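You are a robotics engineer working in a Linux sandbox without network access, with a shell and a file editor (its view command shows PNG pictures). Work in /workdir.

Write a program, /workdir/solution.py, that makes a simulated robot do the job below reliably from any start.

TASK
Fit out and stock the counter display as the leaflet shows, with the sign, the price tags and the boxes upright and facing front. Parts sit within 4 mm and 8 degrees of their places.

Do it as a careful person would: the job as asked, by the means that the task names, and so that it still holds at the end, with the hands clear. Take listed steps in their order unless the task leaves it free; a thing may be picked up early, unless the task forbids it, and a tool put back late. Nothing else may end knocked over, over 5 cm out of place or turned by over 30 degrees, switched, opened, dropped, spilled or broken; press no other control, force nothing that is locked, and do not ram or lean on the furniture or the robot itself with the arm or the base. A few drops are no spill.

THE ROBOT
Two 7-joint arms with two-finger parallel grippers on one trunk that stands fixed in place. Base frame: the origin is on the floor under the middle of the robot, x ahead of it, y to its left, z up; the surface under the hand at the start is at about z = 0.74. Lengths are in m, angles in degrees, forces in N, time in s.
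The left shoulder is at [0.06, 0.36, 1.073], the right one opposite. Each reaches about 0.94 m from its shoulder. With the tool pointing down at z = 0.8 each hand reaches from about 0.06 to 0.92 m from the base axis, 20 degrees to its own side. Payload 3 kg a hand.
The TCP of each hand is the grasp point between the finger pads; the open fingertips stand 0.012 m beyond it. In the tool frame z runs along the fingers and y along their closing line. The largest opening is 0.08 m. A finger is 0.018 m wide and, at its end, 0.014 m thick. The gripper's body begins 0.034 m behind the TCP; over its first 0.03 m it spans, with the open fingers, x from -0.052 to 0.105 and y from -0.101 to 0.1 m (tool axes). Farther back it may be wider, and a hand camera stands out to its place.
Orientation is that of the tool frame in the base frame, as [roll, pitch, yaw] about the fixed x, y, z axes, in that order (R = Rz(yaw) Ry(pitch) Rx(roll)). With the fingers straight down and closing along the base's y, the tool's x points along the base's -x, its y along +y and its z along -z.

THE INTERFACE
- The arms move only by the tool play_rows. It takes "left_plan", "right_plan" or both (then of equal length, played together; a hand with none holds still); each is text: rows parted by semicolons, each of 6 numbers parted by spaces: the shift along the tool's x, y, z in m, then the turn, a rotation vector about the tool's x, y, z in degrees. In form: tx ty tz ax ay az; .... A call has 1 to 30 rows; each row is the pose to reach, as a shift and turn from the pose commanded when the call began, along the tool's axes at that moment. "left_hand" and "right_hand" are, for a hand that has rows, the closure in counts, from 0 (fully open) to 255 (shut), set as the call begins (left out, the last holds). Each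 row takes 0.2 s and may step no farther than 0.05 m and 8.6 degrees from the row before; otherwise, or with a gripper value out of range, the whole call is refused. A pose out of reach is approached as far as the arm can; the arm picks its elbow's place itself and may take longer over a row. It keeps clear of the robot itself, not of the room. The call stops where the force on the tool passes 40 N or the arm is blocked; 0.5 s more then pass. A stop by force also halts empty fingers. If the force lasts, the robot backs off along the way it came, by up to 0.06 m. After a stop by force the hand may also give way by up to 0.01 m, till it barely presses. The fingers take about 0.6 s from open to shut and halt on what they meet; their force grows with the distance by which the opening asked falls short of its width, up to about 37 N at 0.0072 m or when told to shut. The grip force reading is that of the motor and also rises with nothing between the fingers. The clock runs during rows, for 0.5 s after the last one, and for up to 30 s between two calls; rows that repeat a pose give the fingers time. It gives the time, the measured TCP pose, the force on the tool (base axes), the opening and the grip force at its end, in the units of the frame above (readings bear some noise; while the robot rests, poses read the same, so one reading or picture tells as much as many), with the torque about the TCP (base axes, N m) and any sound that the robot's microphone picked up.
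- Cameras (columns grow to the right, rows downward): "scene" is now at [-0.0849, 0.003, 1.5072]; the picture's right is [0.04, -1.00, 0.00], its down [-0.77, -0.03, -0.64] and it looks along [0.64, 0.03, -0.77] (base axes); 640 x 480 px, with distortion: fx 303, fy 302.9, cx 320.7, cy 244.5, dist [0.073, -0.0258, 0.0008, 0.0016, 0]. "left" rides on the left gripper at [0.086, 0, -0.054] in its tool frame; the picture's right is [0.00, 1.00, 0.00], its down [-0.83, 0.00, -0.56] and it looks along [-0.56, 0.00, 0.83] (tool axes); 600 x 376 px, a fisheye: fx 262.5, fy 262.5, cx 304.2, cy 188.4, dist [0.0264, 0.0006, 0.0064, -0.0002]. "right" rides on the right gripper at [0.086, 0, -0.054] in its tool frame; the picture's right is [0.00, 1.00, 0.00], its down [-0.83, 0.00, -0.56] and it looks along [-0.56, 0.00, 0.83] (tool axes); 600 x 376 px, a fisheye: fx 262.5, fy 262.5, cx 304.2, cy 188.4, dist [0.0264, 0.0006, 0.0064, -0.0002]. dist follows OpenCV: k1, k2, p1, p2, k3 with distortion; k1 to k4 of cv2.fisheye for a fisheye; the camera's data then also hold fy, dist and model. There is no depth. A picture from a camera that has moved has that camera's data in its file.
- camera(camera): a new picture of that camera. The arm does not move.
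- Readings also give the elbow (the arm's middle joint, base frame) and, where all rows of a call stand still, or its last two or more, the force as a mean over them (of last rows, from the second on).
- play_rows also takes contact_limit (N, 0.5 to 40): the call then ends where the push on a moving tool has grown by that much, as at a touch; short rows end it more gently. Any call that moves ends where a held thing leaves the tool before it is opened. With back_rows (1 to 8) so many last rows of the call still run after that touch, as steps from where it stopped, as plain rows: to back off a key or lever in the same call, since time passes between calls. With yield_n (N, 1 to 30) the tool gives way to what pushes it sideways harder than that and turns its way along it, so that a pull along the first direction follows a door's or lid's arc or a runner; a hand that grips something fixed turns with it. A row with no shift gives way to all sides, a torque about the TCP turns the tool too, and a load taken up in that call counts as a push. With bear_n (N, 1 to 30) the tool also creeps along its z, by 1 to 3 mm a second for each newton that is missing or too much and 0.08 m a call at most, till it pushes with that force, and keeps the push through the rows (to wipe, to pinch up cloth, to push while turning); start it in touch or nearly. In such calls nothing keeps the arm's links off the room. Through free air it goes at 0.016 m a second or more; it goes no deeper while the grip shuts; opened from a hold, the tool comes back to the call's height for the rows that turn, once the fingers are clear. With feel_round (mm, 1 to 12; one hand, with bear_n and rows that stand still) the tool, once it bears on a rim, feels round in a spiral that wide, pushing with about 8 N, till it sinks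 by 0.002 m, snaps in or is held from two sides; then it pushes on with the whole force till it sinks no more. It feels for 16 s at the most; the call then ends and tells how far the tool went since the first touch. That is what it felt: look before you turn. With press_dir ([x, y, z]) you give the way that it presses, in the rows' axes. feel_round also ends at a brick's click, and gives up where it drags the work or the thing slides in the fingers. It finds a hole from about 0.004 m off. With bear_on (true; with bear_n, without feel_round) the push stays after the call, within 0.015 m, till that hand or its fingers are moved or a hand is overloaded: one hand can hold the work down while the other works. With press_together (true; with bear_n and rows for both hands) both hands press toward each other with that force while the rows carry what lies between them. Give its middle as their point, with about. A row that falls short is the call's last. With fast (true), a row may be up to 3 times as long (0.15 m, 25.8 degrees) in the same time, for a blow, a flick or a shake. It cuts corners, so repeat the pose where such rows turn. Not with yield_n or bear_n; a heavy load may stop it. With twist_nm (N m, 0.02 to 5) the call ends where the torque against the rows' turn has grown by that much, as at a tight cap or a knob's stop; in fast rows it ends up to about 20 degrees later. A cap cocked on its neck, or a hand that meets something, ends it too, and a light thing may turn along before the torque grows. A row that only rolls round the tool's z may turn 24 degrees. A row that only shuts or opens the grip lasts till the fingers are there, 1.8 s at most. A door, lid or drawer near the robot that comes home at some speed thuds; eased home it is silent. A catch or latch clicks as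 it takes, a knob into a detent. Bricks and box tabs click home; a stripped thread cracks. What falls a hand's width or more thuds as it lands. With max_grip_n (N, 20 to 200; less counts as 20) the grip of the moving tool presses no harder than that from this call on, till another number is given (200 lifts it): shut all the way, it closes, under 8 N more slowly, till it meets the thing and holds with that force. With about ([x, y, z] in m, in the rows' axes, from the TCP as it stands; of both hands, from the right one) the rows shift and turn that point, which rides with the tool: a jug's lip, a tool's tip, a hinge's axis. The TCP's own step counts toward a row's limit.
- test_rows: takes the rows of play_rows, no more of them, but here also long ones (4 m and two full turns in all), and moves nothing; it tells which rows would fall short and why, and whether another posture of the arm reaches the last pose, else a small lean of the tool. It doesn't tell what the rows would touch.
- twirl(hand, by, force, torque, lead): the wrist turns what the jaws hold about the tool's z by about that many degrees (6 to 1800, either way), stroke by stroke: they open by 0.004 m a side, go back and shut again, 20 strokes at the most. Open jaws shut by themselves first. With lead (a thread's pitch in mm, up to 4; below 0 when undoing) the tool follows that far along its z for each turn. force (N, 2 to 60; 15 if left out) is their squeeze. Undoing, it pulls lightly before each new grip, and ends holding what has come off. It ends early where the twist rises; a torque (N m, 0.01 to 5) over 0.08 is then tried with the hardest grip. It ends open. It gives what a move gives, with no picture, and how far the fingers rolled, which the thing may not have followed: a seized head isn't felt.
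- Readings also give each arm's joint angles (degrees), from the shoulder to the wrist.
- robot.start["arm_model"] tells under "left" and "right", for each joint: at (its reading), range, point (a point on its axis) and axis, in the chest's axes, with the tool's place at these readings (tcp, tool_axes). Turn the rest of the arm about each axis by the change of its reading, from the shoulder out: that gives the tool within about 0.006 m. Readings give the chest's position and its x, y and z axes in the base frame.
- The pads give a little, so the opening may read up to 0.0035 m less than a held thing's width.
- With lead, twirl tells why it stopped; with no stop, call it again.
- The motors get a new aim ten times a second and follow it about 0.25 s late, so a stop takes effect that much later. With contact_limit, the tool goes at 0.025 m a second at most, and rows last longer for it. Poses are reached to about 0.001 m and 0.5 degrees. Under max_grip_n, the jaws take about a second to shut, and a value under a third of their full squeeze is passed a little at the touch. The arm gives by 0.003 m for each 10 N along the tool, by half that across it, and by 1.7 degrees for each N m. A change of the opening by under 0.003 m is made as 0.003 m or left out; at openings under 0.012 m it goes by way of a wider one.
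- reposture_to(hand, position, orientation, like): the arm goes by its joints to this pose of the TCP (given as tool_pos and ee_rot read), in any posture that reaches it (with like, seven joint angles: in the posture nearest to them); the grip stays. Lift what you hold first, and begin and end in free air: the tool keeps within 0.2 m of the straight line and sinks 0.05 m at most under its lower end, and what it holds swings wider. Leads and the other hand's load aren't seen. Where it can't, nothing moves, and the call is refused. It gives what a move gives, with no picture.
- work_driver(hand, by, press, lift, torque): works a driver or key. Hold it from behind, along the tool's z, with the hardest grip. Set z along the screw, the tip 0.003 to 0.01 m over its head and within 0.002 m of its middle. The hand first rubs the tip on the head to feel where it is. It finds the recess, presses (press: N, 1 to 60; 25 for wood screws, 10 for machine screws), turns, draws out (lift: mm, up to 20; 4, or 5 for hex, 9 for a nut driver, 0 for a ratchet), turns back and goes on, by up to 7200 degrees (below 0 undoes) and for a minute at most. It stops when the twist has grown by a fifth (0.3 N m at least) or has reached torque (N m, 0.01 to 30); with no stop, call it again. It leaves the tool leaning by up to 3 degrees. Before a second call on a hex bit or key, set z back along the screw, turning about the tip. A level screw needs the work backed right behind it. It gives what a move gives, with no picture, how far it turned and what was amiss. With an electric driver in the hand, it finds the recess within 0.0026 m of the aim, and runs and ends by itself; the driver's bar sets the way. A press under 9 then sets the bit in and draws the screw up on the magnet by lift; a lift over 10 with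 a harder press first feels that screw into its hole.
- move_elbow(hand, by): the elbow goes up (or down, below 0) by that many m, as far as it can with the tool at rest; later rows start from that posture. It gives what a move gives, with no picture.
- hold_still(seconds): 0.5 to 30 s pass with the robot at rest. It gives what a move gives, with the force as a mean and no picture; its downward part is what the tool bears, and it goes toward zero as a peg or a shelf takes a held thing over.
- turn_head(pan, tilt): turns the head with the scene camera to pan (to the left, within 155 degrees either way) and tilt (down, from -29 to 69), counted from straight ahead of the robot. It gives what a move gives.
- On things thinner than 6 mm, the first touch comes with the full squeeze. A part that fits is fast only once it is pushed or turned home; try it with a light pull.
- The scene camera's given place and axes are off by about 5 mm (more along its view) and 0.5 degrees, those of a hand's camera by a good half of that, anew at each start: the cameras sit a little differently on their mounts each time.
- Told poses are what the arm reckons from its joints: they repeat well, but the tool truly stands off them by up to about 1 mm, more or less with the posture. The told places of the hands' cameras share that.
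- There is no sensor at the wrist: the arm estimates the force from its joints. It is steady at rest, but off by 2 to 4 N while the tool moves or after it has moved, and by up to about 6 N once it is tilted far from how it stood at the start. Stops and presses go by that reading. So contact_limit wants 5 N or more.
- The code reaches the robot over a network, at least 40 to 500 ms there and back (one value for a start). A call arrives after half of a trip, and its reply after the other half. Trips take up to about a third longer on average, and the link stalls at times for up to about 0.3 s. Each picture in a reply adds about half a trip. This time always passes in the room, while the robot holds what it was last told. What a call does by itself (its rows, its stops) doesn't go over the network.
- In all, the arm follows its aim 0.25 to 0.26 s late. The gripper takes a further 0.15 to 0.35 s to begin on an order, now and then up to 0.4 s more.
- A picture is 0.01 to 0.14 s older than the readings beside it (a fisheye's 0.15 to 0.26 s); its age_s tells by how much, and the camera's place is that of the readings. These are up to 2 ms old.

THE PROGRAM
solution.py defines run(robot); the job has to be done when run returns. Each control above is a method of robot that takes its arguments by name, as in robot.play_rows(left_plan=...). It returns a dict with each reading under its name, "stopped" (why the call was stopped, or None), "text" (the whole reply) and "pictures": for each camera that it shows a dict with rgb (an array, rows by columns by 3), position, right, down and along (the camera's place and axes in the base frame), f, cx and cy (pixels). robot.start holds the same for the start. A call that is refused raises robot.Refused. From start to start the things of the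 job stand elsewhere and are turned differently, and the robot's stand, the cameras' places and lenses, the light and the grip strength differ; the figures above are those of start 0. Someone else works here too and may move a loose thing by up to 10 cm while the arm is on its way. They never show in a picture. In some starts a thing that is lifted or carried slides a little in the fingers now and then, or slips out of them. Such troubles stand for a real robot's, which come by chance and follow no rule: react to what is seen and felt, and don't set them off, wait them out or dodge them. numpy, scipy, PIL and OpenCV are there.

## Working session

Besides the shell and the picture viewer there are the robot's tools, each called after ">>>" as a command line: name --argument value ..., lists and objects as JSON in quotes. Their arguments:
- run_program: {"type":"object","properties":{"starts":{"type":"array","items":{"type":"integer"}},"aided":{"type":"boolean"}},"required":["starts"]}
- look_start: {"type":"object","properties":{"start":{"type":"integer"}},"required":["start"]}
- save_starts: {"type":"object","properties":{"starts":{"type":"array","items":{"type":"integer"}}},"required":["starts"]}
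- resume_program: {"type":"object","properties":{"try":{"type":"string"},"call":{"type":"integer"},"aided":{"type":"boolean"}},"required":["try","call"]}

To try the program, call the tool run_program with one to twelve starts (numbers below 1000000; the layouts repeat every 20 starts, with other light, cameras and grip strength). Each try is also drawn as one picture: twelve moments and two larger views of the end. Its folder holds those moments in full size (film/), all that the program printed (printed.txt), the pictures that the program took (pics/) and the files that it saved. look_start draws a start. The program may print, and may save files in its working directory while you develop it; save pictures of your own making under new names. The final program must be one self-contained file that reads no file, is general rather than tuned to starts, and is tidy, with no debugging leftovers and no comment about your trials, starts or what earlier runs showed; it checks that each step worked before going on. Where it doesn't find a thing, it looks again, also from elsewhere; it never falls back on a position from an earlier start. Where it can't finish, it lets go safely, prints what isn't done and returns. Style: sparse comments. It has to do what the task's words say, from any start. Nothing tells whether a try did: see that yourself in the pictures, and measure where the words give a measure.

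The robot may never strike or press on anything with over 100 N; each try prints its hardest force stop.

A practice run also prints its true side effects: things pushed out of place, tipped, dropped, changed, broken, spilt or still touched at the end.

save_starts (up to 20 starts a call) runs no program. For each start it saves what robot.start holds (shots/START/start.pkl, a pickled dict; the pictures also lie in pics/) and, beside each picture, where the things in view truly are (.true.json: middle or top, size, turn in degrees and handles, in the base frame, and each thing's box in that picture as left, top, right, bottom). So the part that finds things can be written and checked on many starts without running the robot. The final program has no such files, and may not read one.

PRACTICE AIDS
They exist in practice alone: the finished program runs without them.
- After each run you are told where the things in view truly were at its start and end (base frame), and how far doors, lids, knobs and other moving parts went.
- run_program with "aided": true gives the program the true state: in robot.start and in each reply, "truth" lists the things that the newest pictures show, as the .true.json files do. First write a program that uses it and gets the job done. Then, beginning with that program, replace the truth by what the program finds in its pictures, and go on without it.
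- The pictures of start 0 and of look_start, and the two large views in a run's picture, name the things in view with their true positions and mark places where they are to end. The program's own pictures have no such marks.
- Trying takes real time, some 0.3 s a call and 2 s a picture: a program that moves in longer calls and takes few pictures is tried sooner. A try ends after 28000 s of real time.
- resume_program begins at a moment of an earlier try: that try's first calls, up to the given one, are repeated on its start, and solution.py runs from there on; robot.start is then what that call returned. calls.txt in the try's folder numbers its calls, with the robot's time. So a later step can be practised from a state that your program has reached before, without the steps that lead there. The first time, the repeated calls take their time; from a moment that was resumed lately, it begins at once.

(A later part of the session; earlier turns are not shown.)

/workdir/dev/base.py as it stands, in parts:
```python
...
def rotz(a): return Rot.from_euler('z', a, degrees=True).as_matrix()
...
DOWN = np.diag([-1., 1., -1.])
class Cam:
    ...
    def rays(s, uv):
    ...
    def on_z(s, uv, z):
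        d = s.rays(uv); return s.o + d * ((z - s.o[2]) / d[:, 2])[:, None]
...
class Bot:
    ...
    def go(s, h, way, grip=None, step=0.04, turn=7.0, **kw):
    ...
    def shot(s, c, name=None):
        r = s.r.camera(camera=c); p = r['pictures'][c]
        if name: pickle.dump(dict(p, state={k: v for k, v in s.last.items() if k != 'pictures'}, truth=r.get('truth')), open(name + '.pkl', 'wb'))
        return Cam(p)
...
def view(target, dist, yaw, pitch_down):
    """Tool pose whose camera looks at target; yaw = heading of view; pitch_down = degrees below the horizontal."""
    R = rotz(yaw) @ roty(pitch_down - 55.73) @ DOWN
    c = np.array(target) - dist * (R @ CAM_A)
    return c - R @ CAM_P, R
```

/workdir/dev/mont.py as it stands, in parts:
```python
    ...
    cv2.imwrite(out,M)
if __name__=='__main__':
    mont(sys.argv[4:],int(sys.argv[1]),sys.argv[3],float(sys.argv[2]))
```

View /workdir/tmp/s13.png

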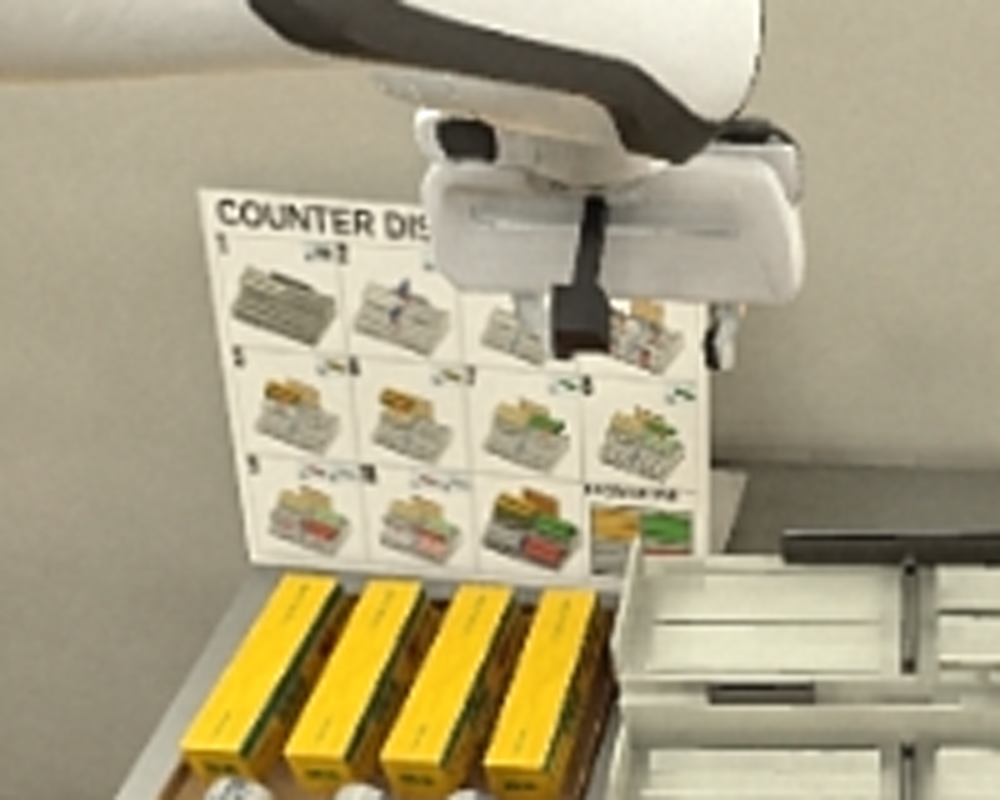

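```bash
cd /workdir; python3 -c "
import sys; sys.path.insert(0,'dev')
from base import *
s=pickle.load(open('shots/13/start.pkl','rb'))
c=Cam(s['pictures']['scene'])
d=c.rays([(179.5,117.5)])[0]
for y in (0.635,0.64,0.65): print(c.o+d*(y-c.o[1])/d[1])
print(c.on_z([(189.5,192),(281,196)],0.745))
"
cat dev/base.py > solution.py; cat >> solution.py <<'E'

def run(robot):
    b = Bot(robot)
    b.go('right', [((0.4,-0.4,1.15), DOWN)])
    b.go('left', [view((0.85,0.43,0.90),0.30,0,25)], grip=0)
    b.shot('left','far')
    for r,(x,z,pd) in enumerate([(0.875,0.985,20),(0.85,0.89,22),(0.822,0.80,35)]):
        ys=[0.58,0.48,0.38,0.28]
        if r==1: ys=ys[::-1]
        for y in ys:
            b.go('left', [view((x,y,z),0.15,0,pd)])
            b.shot('left','p%d_%d'%(r,round(y*100)))
    b.go('left', [((0.45,0.4,1.15), DOWN)])
    b.shot('scene','scene')
E
```

```text
[0.97831363 0.635      1.00546774]
[0.98673575 0.64       1.00150074]
[1.00357999 0.65       0.99356673]
[[0.82334882 0.64511221 0.745     ]
 [0.81816565 0.22548493 0.745     ]]
```

>>> run_program --starts '[13]' --aided true

```text
start 13: the program ran to its end; ended at 26 s after 29 calls; force stops 0; side effects: none; picture: runs/003_start13/film.png
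truly, at the start (base frame, m): counter display middle [0.599, 0.038, 0.797], turned -87.0 degrees; white price tag middle [0.298, -0.023, 0.779], turned -90.0 degrees; red price tag middle [0.297, 0.197, 0.779], turned -90.0 degrees; yellow price tag middle [0.298, -0.133, 0.779], turned -90.0 degrees; green price tag middle [0.297, 0.087, 0.779], turned -90.0 degrees; shelf divider middle [0.355, 0.207, 0.784], turned -90.0 degrees; shelf divider middle [0.356, -0.143, 0.784], turned -90.0 degrees; header sign middle [0.356, 0.032, 0.825], turned -90.0 degrees; mini cling film roll middle [0.408, 0.356, 0.767], turned 1.0 degrees; mini cling film roll middle [0.409, 0.444, 0.767], turned -3.0 degrees; mini cling film roll middle [0.41, 0.532, 0.767], turned 0.0 degrees; mini cling film box middle [0.633, 0.333, 0.766], turned 0.0 degrees; mini cling film box middle [0.634, 0.408, 0.766], turned -2.0 degrees; mini cling film box middle [0.635, 0.483, 0.766], turned 0.0 degrees; mini cling film box middle [0.635, 0.558, 0.766], turned -2.0 degrees; snack bag roll middle [0.445, -0.329, 0.767], turned -175.0 degrees
truly, at the end (base frame, m): counter display middle [0.599, 0.038, 0.797], turned -87.0 degrees; white price tag middle [0.298, -0.023, 0.779], turned -90.0 degrees; red price tag middle [0.297, 0.197, 0.779], turned -90.0 degrees; yellow price tag middle [0.298, -0.133, 0.779], turned -90.0 degrees; green price tag middle [0.297, 0.087, 0.779], turned -90.0 degrees; shelf divider middle [0.355, 0.207, 0.784], turned -90.0 degrees; shelf divider middle [0.356, -0.143, 0.784], turned -90.0 degrees; header sign middle [0.356, 0.032, 0.825], turned -90.0 degrees; mini cling film roll middle [0.408, 0.356, 0.767], turned 1.0 degrees; mini cling film roll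 middle [0.409, 0.444, 0.767], turned -3.0 degrees; mini cling film roll middle [0.41, 0.532, 0.767], turned 0.0 degrees; mini cling film box middle [0.633, 0.333, 0.766], turned 0.0 degrees; mini cling film box middle [0.634, 0.408, 0.766], turned -2.0 degrees; mini cling film box middle [0.635, 0.483, 0.766], turned 0.0 degrees; mini cling film box middle [0.635, 0.558, 0.766], turned -2.0 degrees; snack bag roll middle [0.445, -0.329, 0.767], turned -175.0 degrees
right to [ 0.4  -0.4   1.15] err mm [-0.4  0.1 -0.2] deg [ 0.2  0.  -0. ] None [0.1, 0.2, 0.2] [0.1, -40.0, -5.5, 143.6, -3.4, 76.2, -3.3] 0.08 t 1.8
left to [0.6796 0.43   1.0243] err mm [-0.6 -0.1 -0. ] deg [-0.5 -0.1 -0.1] None [0.3, -1.1, 0.3] [-2.5, 6.4, -3.2, 129.4, 14.8, 14.2, -19.1] 0.08 t 3.7
left to [0.8354 0.58   1.0427] err mm [-0.8  1.1  1.1] deg [ 0.3 -0.1 -0.2] None [1.5, -2.3, -0.3] [-15.2, 33.9, -1.3, 86.1, 21.8, 27.1, -32.7] 0.08 t 5.6
left to [0.8354 0.48   1.0427] err mm [ 1.  -0.1 -0.3] deg [0.2 0.3 0.4] None [0.4, -1.9, 0.1] [-5.2, 30.0, -3.9, 93.6, 17.7, 21.5, -21.9] 0.08 t 6.9
left to [0.8354 0.38   1.0427] err mm [-0.8  0.8  0.2] deg [ 0.1  0.2 -0.3] None [-0.4, -0.9, 2.1] [6.0, 28.3, -8.1, 97.1, 11.5, 19.2, -9.9] 0.08 t 8.9
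left to [0.8354 0.28   1.0427] err mm [ 0.8 -1.4  0.4] deg [-0.3 -0.3  0.2] None [1.0, -1.2, 0.3] [17.7, 29.6, -13.1, 95.3, 5.3, 20.6, 4.1] 0.08 t 10.3
left to [0.8124 0.28   0.949 ] err mm [ 0.4  1.1 -0.1] deg [ 0.   0.3 -0.1] None [0.5, -0.5, 0.3] [17.0, 34.1, -11.5, 102.6, 6.1, 10.2, 3.7] 0.08 t 12.3
left to [0.8124 0.38   0.949 ] err mm [-0.  -1.7  0.1] deg [ 0.2 -0.1 -0.1] None [1.6, 0.5, 1.1] [2.4, 32.8, -3.4, 103.5, 9.0, 10.2, -8.3] 0.08 t 14.4
left to [0.8124 0.48   0.949 ] err mm [-0.7  0.8 -0.5] deg [-0.  -0.1  0.2] None [1.2, -0.9, -0.6] [-12.8, 34.2, 4.8, 100.8, 12.6, 12.1, -20.9] 0.08 t 15.8
left to [0.8124 0.58   0.949 ] err mm [0.6 0.  0.9] deg [-0.   0.2  0.1] None [2.0, -1.5, 0.8] [-24.5, 38.2, 9.8, 93.8, 14.7, 16.6, -31.3] 0.08 t 17.2
left to [0.7987 0.58   0.866 ] err mm [ 0.   0.8 -0.5] deg [ 0.  -0.   0.1] None [1.0, -0.5, -0.7] [-18.1, 45.6, 1.4, 87.9, 11.1, 27.2, -26.3] 0.08 t 19.3
left to [0.7987 0.48   0.866 ] err mm [-0.9 -0.7  0.2] deg [ 0.1  0.1 -0.4] None [1.7, -1.3, -0.3] [-8.7, 41.5, -0.6, 95.6, 9.2, 22.6, -17.2] 0.08 t 20.6
left to [0.7987 0.38   0.866 ] err mm [-0.4  0.7 -1. ] deg [0.2 0.1 0.2] None [0.3, 1.4, -0.4] [2.1, 40.3, -3.8, 98.3, 6.9, 20.8, -6.2] 0.08 t 21.9
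left to [0.7987 0.28   0.866 ] err mm [-0.2  0.   1.3] deg [-0.  -0.4 -0.1] None [0.0, -0.2, 0.9] [12.7, 41.0, -6.9, 96.8, 4.4, 22.3, 4.3] 0.08 t 23.2
left to [0.45 0.4  1.15] err mm [-0.4  0.9 -2.7] deg [-0.1  0.4 -0.1] None [-0.1, 0.1, 0.2] [8.2, -31.2, -11.9, 137.4, -6.3, 72.9, -0.3] 0.08 t 26.2
```

```bash
cd /workdir; ls runs/003_start13 runs/003_start13/*/; cat runs/003_start13/calls.txt | head -8; python3 -c "
import sys; sys.path.insert(0,'dev')
from base import *
p=pickle.load(open('runs/003_start13/far.pkl','rb'))
cv2.imwrite('tmp/a.png',cv2.resize(p['rgb'][::-1,::-1,::-1],None,fx=2.5,fy=2.5,interpolation=cv2.INTER_CUBIC))
print(p['truth'])
"
```

```text
runs/003_start13:
calls.txt
far.pkl
film
film.png
p0_28.pkl
p0_38.pkl
p0_48.pkl
p0_58.pkl
p1_28.pkl
p1_38.pkl
p1_48.pkl
p1_58.pkl
p2_28.pkl
p2_38.pkl
p2_48.pkl
p2_58.pkl
pics
printed.txt
scene.pkl
solution.py

runs/003_start13/film/:
00_0s.png
01_6s.png
02_6s.png
03_12s.png
04_12s.png
05_19s.png
06_19s.png
07_26s.png
08_26s.png
09_26s.png
10_26s.png
11_26s.png

runs/003_start13/pics/:
000_left.json
000_left.png
000_right.json
000_right.png
000_scene.json
000_scene.png
003_left.json
003_left.png
006_left.json
006_left.png
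008_left.json
008_left.png
010_left.json
010_left.png
012_left.json
012_left.png
015_left.json
015_left.png
017_left.json
017_left.png
019_left.json
019_left.png
021_left.json
021_left.png
024_left.json
024_left.png
026_left.json
026_left.png
028_left.json
028_left.png
030_left.json
030_left.png
033_scene.json
033_scene.png
1 1.8 s play_rows
2 3.7 s play_rows
3 3.8 s camera
4 5.6 s play_rows
5 5.7 s camera
6 6.9 s play_rows
7 6.9 s camera
8 8.9 s play_rows
[{'name': 'counter display', 'centre': [0.599, 0.038, 0.797], 'size': [0.444, 0.307, 0.115], 'yaw': -87.0, 'tilt': 0, 'foot_top_z': [0.74, 0.855]}, {'name': 'white price tag', 'centre': [0.298, -0.023, 0.779], 'size': [0.072, 0.003, 0.058], 'yaw': -90.0, 'tilt': 0, 'foot_top_z': [0.75, 0.808]}, {'name': 'red price tag', 'centre': [0.297, 0.197, 0.779], 'size': [0.072, 0.003, 0.058], 'yaw': -90.0, 'tilt': 0, 'foot_top_z': [0.75, 0.808]}, {'name': 'yellow price tag', 'centre': [0.298, -0.133, 0.779], 'size': [0.072, 0.003, 0.058], 'yaw': -90.0, 'tilt': 0, 'foot_top_z': [0.75, 0.808]}, {'name': 'green price tag', 'centre': [0.297, 0.087, 0.779], 'size': [0.072, 0.003, 0.058], 'yaw': -90.0, 'tilt': 0, 'foot_top_z': [0.75, 0.808]}, {'name': 'shelf divider', 'centre': [0.355, 0.207, 0.784], 'size': [0.11, 0.004, 0.068], 'yaw': -90.0, 'tilt': 0, 'foot_top_z': [0.75, 0.818]}, {'name': 'shelf divider', 'centre': [0.356, -0.143, 0.784], 'size': [0.11, 0.004, 0.068], 'yaw': -90.0, 'tilt': 0, 'foot_top_z': [0.75, 0.818]}, {'name': 'header sign', 'centre': [0.356, 0.032, 0.825], 'size': [0.2, 0.003, 0.15], 'yaw': -90.0, 'tilt': 0, 'foot_top_z': [0.75, 0.9]}, {'name': 'mini cling film roll', 'centre': [0.408, 0.356, 0.767], 'size': [0.2, 0.046, 0.046], 'yaw': 1.0, 'tilt': 75, 'foot_top_z': [0.739, 0.795]}, {'name': 'mini cling film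 roll', 'centre': [0.409, 0.444, 0.767], 'size': [0.2, 0.046, 0.046], 'yaw': -3.0, 'tilt': 45, 'foot_top_z': [0.734, 0.799]}, {'name': 'mini cling film roll', 'centre': [0.41, 0.532, 0.767], 'size': [0.2, 0.046, 0.046], 'yaw': 0.0, 'tilt': 90, 'foot_top_z': [0.744, 0.79]}, {'name': 'mini cling film box', 'centre': [0.633, 0.333, 0.766], 'size': [0.2, 0.045, 0.045], 'yaw': 0.0, 'tilt': 0, 'foot_top_z': [0.744, 0.789]}, {'name': 'mini cling film box', 'centre': [0.634, 0.408, 0.766], 'size': [0.2, 0.045, 0.045], 'yaw': -2.0, 'tilt': 0, 'foot_top_z': [0.744, 0.789]}, {'name': 'mini cling film box', 'centre': [0.635, 0.483, 0.766], 'size': [0.2, 0.045, 0.045], 'yaw': 0.0, 'tilt': 0, 'foot_top_z': [0.744, 0.789]}, {'name': 'mini cling film box', 'centre': [0.635, 0.558, 0.766], 'size': [0.2, 0.045, 0.045], 'yaw': -2.0, 'tilt': 0, 'foot_top_z': [0.744, 0.789]}, {'name': 'snack bag roll', 'centre': [0.445, -0.329, 0.767], 'size': [0.2, 0.046, 0.046], 'yaw': -175.0, 'tilt': 75, 'foot_top_z': [0.739, 0.795]}]
```

View /workdir/tmp/a.png

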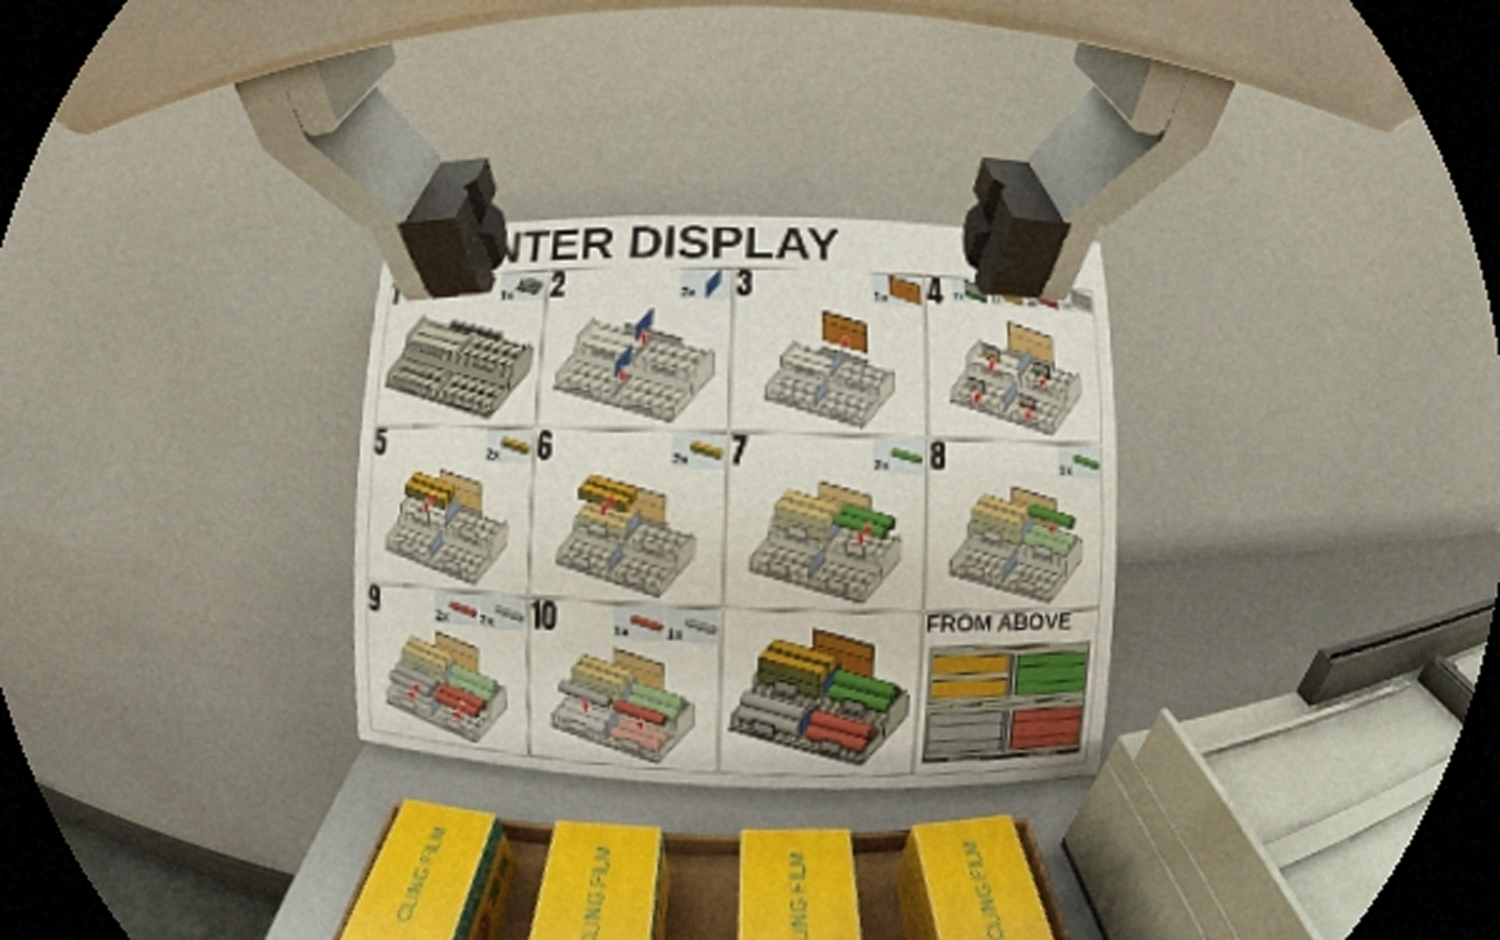

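```bash
cd /workdir; python3 -c "
import sys; sys.path.insert(0,'dev')
from base import *
for r in range(3):
  ims=[]
  for y in (58,48,38,28):
    p=pickle.load(open('runs/003_start13/p%d_%d.pkl'%(r,y),'rb'))
    ims.append(cv2.resize(p['rgb'][::-1,::-1,::-1][60:300,170:420],None,fx=3.2,fy=3.2,interpolation=cv2.INTER_CUBIC))
  cv2.imwrite('tmp/r%d.png'%r,np.vstack([np.hstack(ims[:2]),np.hstack(ims[2:])]))
"
```

```text
(no output)
```

View /workdir/tmp/r0.png

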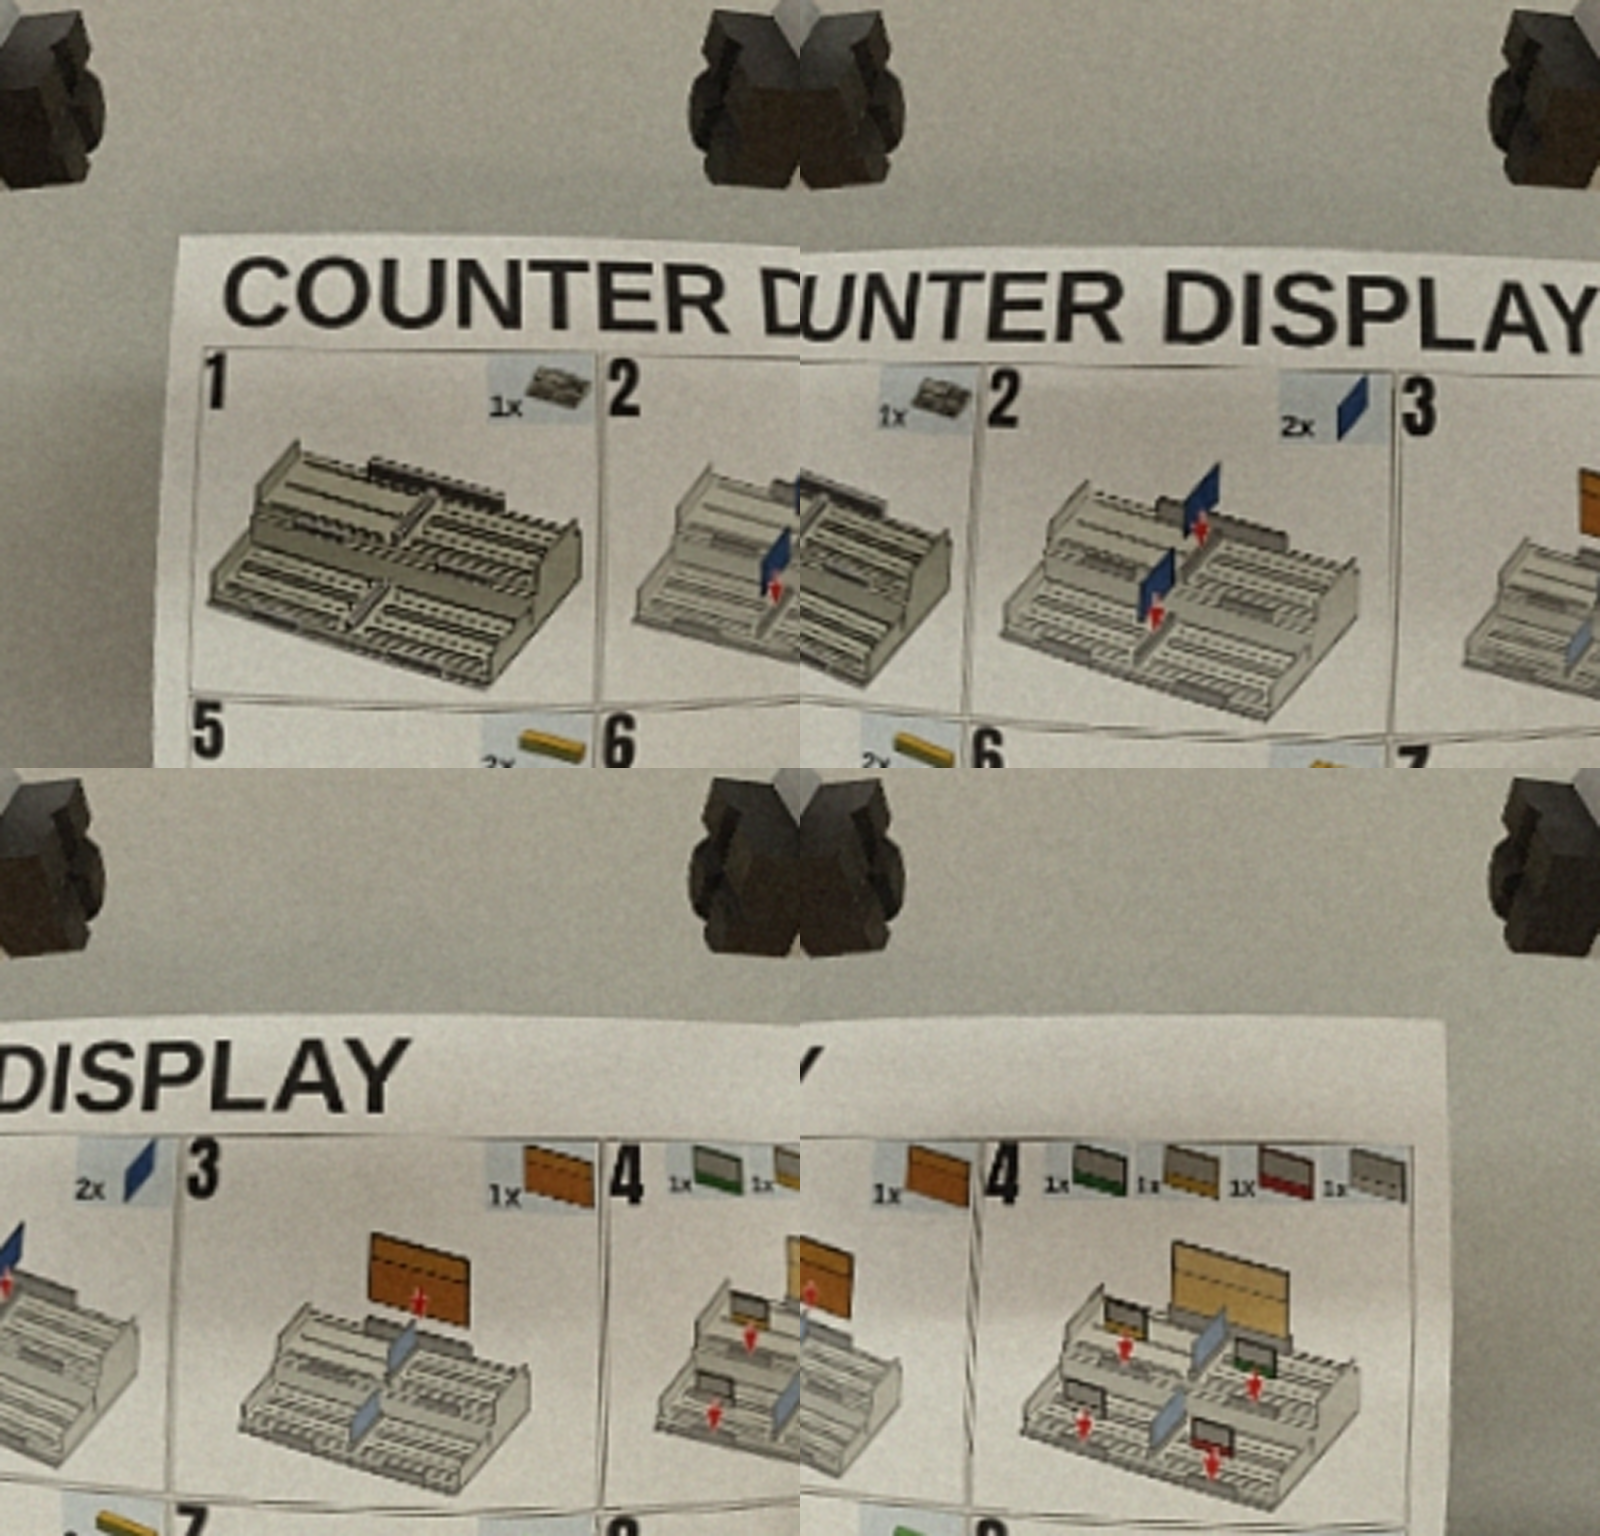

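View /workdir/tmp/r2.png

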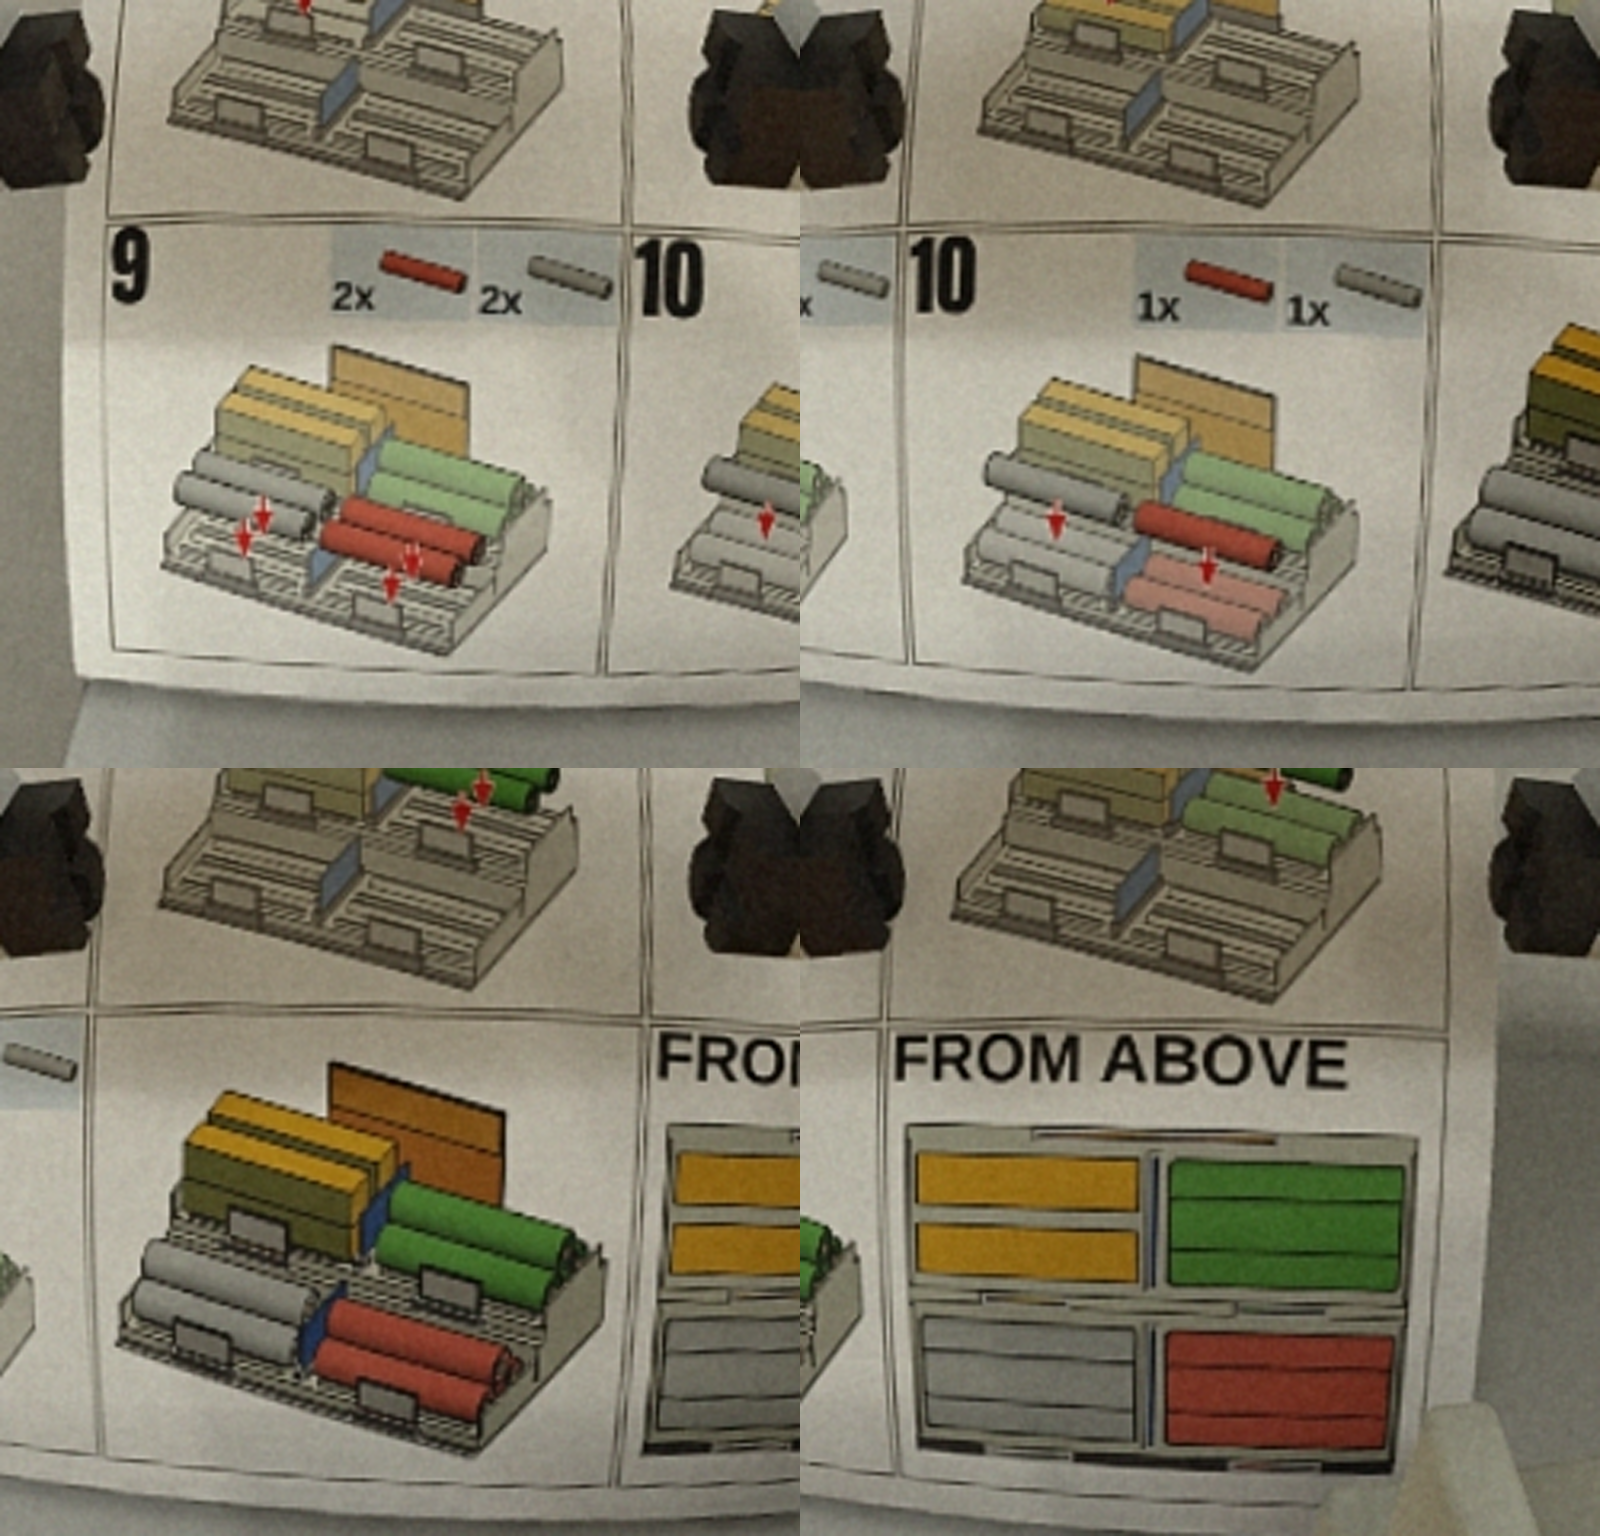

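```bash
cd /workdir; cat dev/base.py > solution.py; cat >> solution.py <<'E'

def run(robot):
    b = Bot(robot)
    T = {t['name']: t for t in robot.start['truth']}
    d = T['counter display']; c = np.array(d['centre']); c[2] = 0.74; yw = d['yaw'] + 90
    def D(u, v, z): return c + rotz(d['yaw']) @ np.array([u, v, z])
    b.go('right', [((0.4,-0.45,1.15), DOWN)])
    n = [0]
    def look(h, t, dist, yaw, pd):
        b.go(h, [view(t, dist, yaw, pd)], step=0.048, turn=8.3)
        b.shot(h, 'v%02d' % n[0]); n[0] += 1
    L = 'left'
    look(L, D(0,0,0.05), 0.36, yw, 75)
    look(L, D(0,0,0.05), 0.30, yw, 50)
    look(L, D(0,0,0.05), 0.30, yw-45, 55)
    look(L, D(0,0,0.05), 0.30, yw-90, 55)
    look(L, D(-0.2,0,0.05), 0.22, yw-90, 35)
    look(L, D(0,0.07,0.08), 0.16, yw-90, 80)
    look(L, D(0,-0.07,0.04), 0.2, yw-90, 80)
    look(L, D(0,0.14,0.10), 0.16, yw-45, 60)
    look(L, D(0,0.14,0.10), 0.15, yw, 85)
    look(L, D(0,0.14,0.10), 0.15, yw, 45)
    look(L, D(-0.11,0.0,0.08), 0.15, yw, 85)
    look(L, D(-0.11,0.0,0.08), 0.15, yw, 45)
    look(L, D(-0.11,-0.14,0.03), 0.19, yw, 85)
    look(L, D(-0.15,-0.14,0.03), 0.19, yw-60, 50)
    look(L, D(-0.15,0.0,0.08), 0.15, yw-70, 50)
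    s = np.array(T['header sign']['centre'])
    look(L, s+[0,0,-0.03], 0.32, 0, 80)
    look(L, s+[-0.03,0.17,-0.04], 0.2, -60, 55)
    look(L, s+[-0.03,0.17,-0.04], 0.18, -90, 75)
    look(L, s+[-0.03,0.17,-0.04], 0.18, 0, 70)
    bx = np.array([0.634,0.445,0.77])
    look(L, bx+[-0.1,0,0], 0.30, 0, 75)
    look(L, bx+[0,0.08,0], 0.18, -80, 40)
    look(L, bx+[0,-0.08,0], 0.2, 70, 50)
    b.go('left', [((0.45,0.45,1.15), DOWN)])
    b.shot('scene','scene')
    R = 'right'
    look(R, D(0,0,0.05), 0.36, yw, 75)
    look(R, D(0,0,0.05), 0.30, yw+45, 55)
    look(R, D(0,0,0.05), 0.30, yw+90, 55)
    look(R, D(0.2,0,0.05), 0.22, yw+90, 35)
    look(R, D(0.11,0.0,0.08), 0.15, yw+90, 80)
    look(R, D(0.11,0.0,0.08), 0.15, yw, 80)
    look(R, D(0.11,-0.1,0.03), 0.19, yw, 80)
    look(R, s+[-0.03,-0.17,-0.04], 0.2, 60, 55)
    look(R, s+[-0.03,-0.17,-0.04], 0.18, 90, 40)
    look(R, (0.55,-0.42,0.77), 0.30, 0, 75)
    b.go(R, [((0.4,-0.45,1.15), DOWN)], grip=255)
    b.shot(R,'shut')
E
```

```text
(no output)
```

>>> run_program --starts '[13]' --aided true

```text
start 13: the program ran to its end; ended at 76 s after 69 calls; force stops 0; side effects: none; picture: runs/004_start13/film.png
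truly, at the start (base frame, m): counter display middle [0.599, 0.038, 0.797], turned -87.0 degrees; white price tag middle [0.298, -0.023, 0.779], turned -90.0 degrees; red price tag middle [0.297, 0.197, 0.779], turned -90.0 degrees; yellow price tag middle [0.298, -0.133, 0.779], turned -90.0 degrees; green price tag middle [0.297, 0.087, 0.779], turned -90.0 degrees; shelf divider middle [0.355, 0.207, 0.784], turned -90.0 degrees; shelf divider middle [0.356, -0.143, 0.784], turned -90.0 degrees; header sign middle [0.356, 0.032, 0.825], turned -90.0 degrees; mini cling film roll middle [0.408, 0.356, 0.767], turned 1.0 degrees; mini cling film roll middle [0.409, 0.444, 0.767], turned -3.0 degrees; mini cling film roll middle [0.41, 0.532, 0.767], turned 0.0 degrees; mini cling film box middle [0.633, 0.333, 0.766], turned 0.0 degrees; mini cling film box middle [0.634, 0.408, 0.766], turned -2.0 degrees; mini cling film box middle [0.635, 0.483, 0.766], turned 0.0 degrees; mini cling film box middle [0.635, 0.558, 0.766], turned -2.0 degrees; snack bag roll middle [0.445, -0.329, 0.767], turned -175.0 degrees
truly, at the end (base frame, m): counter display middle [0.599, 0.038, 0.797], turned -87.0 degrees; white price tag middle [0.298, -0.023, 0.779], turned -90.0 degrees; red price tag middle [0.297, 0.197, 0.779], turned -90.0 degrees; yellow price tag middle [0.298, -0.133, 0.779], turned -90.0 degrees; green price tag middle [0.297, 0.087, 0.779], turned -90.0 degrees; shelf divider middle [0.355, 0.207, 0.784], turned -90.0 degrees; shelf divider middle [0.356, -0.143, 0.784], turned -90.0 degrees; header sign middle [0.356, 0.032, 0.825], turned -90.0 degrees; mini cling film roll middle [0.408, 0.356, 0.767], turned 1.0 degrees; mini cling film roll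 middle [0.409, 0.444, 0.767], turned -3.0 degrees; mini cling film roll middle [0.41, 0.532, 0.767], turned 0.0 degrees; mini cling film box middle [0.633, 0.333, 0.766], turned 0.0 degrees; mini cling film box middle [0.634, 0.408, 0.766], turned -2.0 degrees; mini cling film box middle [0.635, 0.483, 0.766], turned 0.0 degrees; mini cling film box middle [0.635, 0.558, 0.766], turned -2.0 degrees; snack bag roll middle [0.445, -0.329, 0.767], turned -175.0 degrees
 to [0.3345 0.202  0.8806] err mm [-0.6  0.  -0.6] deg [0.1 0.2 0.5] None [0.3, 0.5, -0.8] [78.0, -18.3, -55.6, 162.5, -13.6, 42.0, 37.3] 0.08 t 37.9
left to [0.5197 0.445  0.9804] err mm [ 1.6 -0.8  0.3] deg [-0.1  0.1 -0.4] None [-0.4, -0.7, 0.2] [96.7, -15.3, -103.3, 124.8, -17.1, 72.2, 3.3] 0.08 t 40.0
left to [0.627  0.5648 0.857 ] err mm [-0.3  0.6 -0.9] deg [ 0.  -0.1 -0.3] None [1.1, -0.5, 1.0] [97.4, -58.0, -113.9, 110.0, -46.2, 54.7, -76.6] 0.08 t 42.8
left to [0.6211 0.3297 0.8781] err mm [ 0.8 -0.1  0.4] deg [0.  0.1 0.4] None [0.6, -0.1, 1.4] [140.0, -26.0, -135.7, 123.8, -36.9, 41.2, 100.5] 0.08 t 47.3
left to [0.45 0.45 1.15] err mm [ 1.3  0.5 -0.6] deg [-0.1 -0.  -0.4] None [1.2, -0.4, -0.6] [124.6, 35.5, -145.5, 134.6, 19.8, 76.7, -31.4] 0.08 t 50.2
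right to [0.5693 0.0364 1.0584] err mm [ 0.2  0.2 -0.2] deg [ 0.   0.1 -0.1] None [1.7, -1.0, 0.3] [21.3, 30.2, 18.0, 77.4, 2.0, 89.3, 35.1] 0.08 t 53.2
right to [ 0.5419 -0.0254  0.9828] err mm [-0.2 -1.1  0.6] deg [0.  0.1 0.1] None [0.6, -0.4, 2.0] [13.8, 12.4, 21.6, 117.2, -5.7, 50.5, -9.5] 0.08 t 55.1
right to [ 0.6035 -0.0472  0.9828] err mm [ 0.5  1.1 -0.1] deg [ 0.2 -0.   0.1] None [-0.9, -0.6, 1.2] [7.3, 20.3, 24.6, 106.8, -9.3, 54.7, -57.1] 0.08 t 57.0
right to [ 0.6137 -0.2423  0.8961] err mm [-0.8  0.3 -0.6] deg [0.  0.3 0.3] None [0.5, 0.6, 1.6] [-19.3, 19.7, 27.9, 124.9, 19.7, 37.6, -101.9] 0.08 t 58.6
right to [ 0.6032 -0.0417  0.8831] err mm [ 2.  -1.6 -0.2] deg [ 0.1 -0.2 -0.5] None [-0.5, -0.8, -0.1] [25.8, 35.2, 11.4, 95.9, -29.4, 66.9, -40.6] 0.08 t 61.2
right to [ 0.6349 -0.0703  0.8831] err mm [-0.5  0.7 -0.4] deg [-0.3 -0.   0.2] None [-0.2, -0.5, 0.1] [20.9, 43.0, 4.6, 80.5, 5.5, 79.4, 19.6] 0.08 t 64.8
right to [ 0.5281 -0.0759  0.8725] err mm [ 0.7 -0.1  0.3] deg [ 0.4 -0.  -0.1] None [-1.4, 0.0, 1.1] [22.0, 27.4, 6.6, 109.2, 8.3, 65.7, 20.7] 0.08 t 66.8
right to [ 0.312  -0.1623  0.8959] err mm [ 0.1 -0.1 -0.1] deg [-0.2  0.1  0.4] None [1.2, -0.7, 0.9] [28.8, -19.8, 11.6, 170.6, 8.5, 28.2, -28.1] 0.08 t 69.1
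right to [ 0.326  -0.1785  0.872 ] err mm [0.3 0.5 0.1] deg [-0.1 -0.2 -0.1] None [0.7, 0.2, 0.8] [53.7, -15.2, -19.9, 173.4, 32.7, 14.2, -87.1] 0.08 t 70.6
right to [ 0.5357 -0.42    0.9804] err mm [-0.  -1.  -0.5] deg [ 0.4 -0.3 -0.4] None [-0.5, -0.7, -0.4] [8.9, 6.1, -15.8, 122.7, -0.4, 71.0, -6.5] 0.08 t 73.7
right to [ 0.4  -0.45  1.15] err mm [ 0.1  0.4 -1.3] deg [-0.1  0.2  0.3] None [0.3, 0.0, 1.4] [3.8, -39.6, -14.7, 142.5, -9.7, 76.1, -5.7] 0.0 t 75.5
```

```bash
cd /workdir; cut -c1-190 runs/004_start13/printed.txt | head -20; cat > dev/show.py <<'E'
import sys; sys.path.insert(0,'/workdir/dev')
from base import *
def load(f): return pickle.load(open(f,'rb'))
def show(files,cols,out,sc=1.6):
    ims=[]
    for f in files:
        if f.endswith('.pkl'): im=load(f)['rgb'][::-1,::-1,::-1]
        else:
            im=cv2.imread(f)
            if im.shape[0]==376: im=im[::-1,::-1]
        im=cv2.resize(np.ascontiguousarray(im),None,fx=sc,fy=sc,interpolation=cv2.INTER_CUBIC)
        cv2.putText(im,f.split('/')[-1],(5,20),0,0.6,(255,255,255),2); ims.append(im)
    h=max(i.shape[0] for i in ims);w=max(i.shape[1] for i in ims)
    M=np.zeros(((len(ims)+cols-1)//cols*h,cols*w,3),np.uint8)
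    for k,i in enumerate(ims): M[k//cols*h:k//cols*h+i.shape[0],k%cols*w:k%cols*w+i.shape[1]]=i
    cv2.imwrite(out,M)
if __name__=='__main__': show(sys.argv[4:],int(sys.argv[1]),sys.argv[3],float(sys.argv[2]))
E
R=runs/004_start13; python3 dev/show.py 2 1.6 tmp/a.png $R/v0[0-5].pkl;  python3 dev/show.py 2 1.6 tmp/b.png $R/v0[6-9].pkl $R/v1[01].pkl
```

```text
right to [ 0.4  -0.45  1.15] err mm [-0.7 -0.3  0.2] deg [0.2 0.1 0. ] None [-0.7, 0.0, 1.6] [-2.9, -38.6, -9.7, 142.3, -6.0, 75.9, -9.1] 0.08 t 2.0
left to [0.5693 0.0364 1.0584] err mm [-0.6 -0.6 -0.3] deg [-0.  -0.   0.1] None [-0.2, -0.1, 1.0] [19.2, 20.8, 11.8, 90.7, 6.5, 85.0, 32.5] 0.08 t 3.3
left to [0.4973 0.0327 0.9747] err mm [ 0.5  1.1 -0.4] deg [-0.2 -0.   0.1] None [0.1, -0.2, 1.5] [24.7, 4.9, 12.8, 129.1, -7.0, 41.7, 45.5] 0.08 t 4.8
left to [0.5356 0.0951 0.9828] err mm [ 0.1 -0.3  1.5] deg [ 0.1 -0.  -0.4] None [-0.9, 0.7, -1.0] [17.5, 5.2, 11.7, 126.0, -1.3, 48.2, -12.3] 0.08 t 6.7
left to [0.5945 0.1232 0.9828] err mm [-0.2 -0.6 -0.2] deg [-0.3 -0.1  0. ] None [-1.5, 1.0, -0.1] [11.7, 12.1, 12.5, 116.9, -2.5, 51.3, -61.4] 0.08 t 8.5
left to [0.5843 0.3183 0.8961] err mm [-0.2  0.1 -0.4] deg [0.6 0.4 0.2] None [-0.2, -1.3, 0.6] [-9.5, 12.5, 10.2, 132.1, 31.6, 38.0, -111.9] 0.08 t 10.2
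left to [0.6704 0.0133 0.893 ] err mm [-0.2  0.9 -1.8] deg [-0.4 -0.2  0.2] None [0.8, 0.3, 0.8] [33.9, 48.9, 0.9, 70.0, -20.1, 77.8, -44.9] 0.08 t 12.3
left to [0.5302 0.0129 0.8924] err mm [-0.7  0.7 -0.3] deg [ 0.2 -0.1 -0.4] None [1.9, 0.6, -0.1] [39.5, 28.2, 2.0, 104.9, -20.1, 65.8, -34.6] 0.08 t 13.7
left to [0.7401 0.0442 0.9183] err mm [ 0.5 -1.   0.3] deg [-0.3 -0.   0.2] None [-0.2, -1.0, -1.3] [26.1, 49.7, -1.5, 64.6, 0.1, 69.9, -16.7] 0.08 t 15.6
left to [0.7743 0.0472 0.9003] err mm [-24.   -1.9  11.2] deg [  8.8  16.1 -29.4] None [0.6, 1.1, -1.0] [24.5, 70.7, -1.5, 26.7, 2.9, 95.0, -3.9] 0.08 t 16.9
left to [0.7273 0.0447 0.909 ] err mm [-0.   0.1  1.1] deg [-0.  -0.2  0.3] None [0.3, -1.5, -0.5] [38.9, 40.1, -15.7, 88.3, 6.8, 43.8, 26.3] 0.08 t 18.9
left to [0.6288 0.1497 0.8803] err mm [ 0.5  0.2 -0.2] deg [ 0.4  0.5 -0.1] None [0.6, -0.1, -2.0] [25.2, 39.9, -9.9, 86.9, 15.1, 81.9, 12.9] 0.08 t 20.7
left to [0.5818 0.1472 0.889 ] err mm [ 0.1 -0.1  0.4] deg [-0.3 -0.3  0.2] None [2.0, 1.1, -0.9] [39.7, 16.2, -16.6, 131.4, 0.1, 23.6, 27.2] 0.08 t 22.3
left to [0.4855 0.1422 0.8701] err mm [-0.1  0.3  0.1] deg [0.1 0.3 0.1] None [-1.0, 0.0, -0.5] [34.2, 20.5, -11.7, 121.3, 17.5, 66.4, 14.4] 0.08 t 24.1
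left to [0.4344 0.2066 0.8704] err mm [ 0.3 -0.4 -0.1] deg [ 0.3 -0.2 -0.1] None [0.5, -0.9, -0.8] [32.5, -1.4, -9.9, 158.4, 8.2, 18.5, -42.2] 0.08 t 26.6
left to [0.589  0.1928 0.8898] err mm [-0.   0.2 -1. ] deg [-0.4  0.2  0.3] None [0.8, -1.1, -0.4] [26.7, 15.9, -9.6, 128.7, 13.7, 32.8, -60.5] 0.08 t 28.2
left to [0.3567 0.032  1.0256] err mm [-1.4  1.3 -0.8] deg [0.4 0.4 0. ] None [0.1, -0.6, -1.6] [43.7, -4.7, -2.1, 129.5, 15.8, 74.4, 34.7] 0.08 t 30.7
left to [0.312  0.2263 0.8959] err mm [-1.2 -1.8 -0.6] deg [-0.3  0.1 -0.1] None [-0.9, 0.6, 1.8] [67.8, -37.3, -54.7, 173.5, -48.0, 40.4, -0.7] 0.08 t 33.4
left to [0.326  0.1852 0.8795] err mm [1.4 0.3 0.9] deg [-0.3  0.2 -0.1] None [-0.8, -0.8, 0.4] [91.2, -16.9, -56.1, 160.3, -39.2, 49.6, -21.0] 0.08 t 35.0
left to [0.3345 0.202  0.8806] err mm [-0.6  0.  -0.6] deg [0.1 0.2 0.5] None [0.3, 0.5, -0.8] [78.0, -18.3, -55.6, 162.5, -13.6, 42.0, 37.3] 0.08 t 37.9
```

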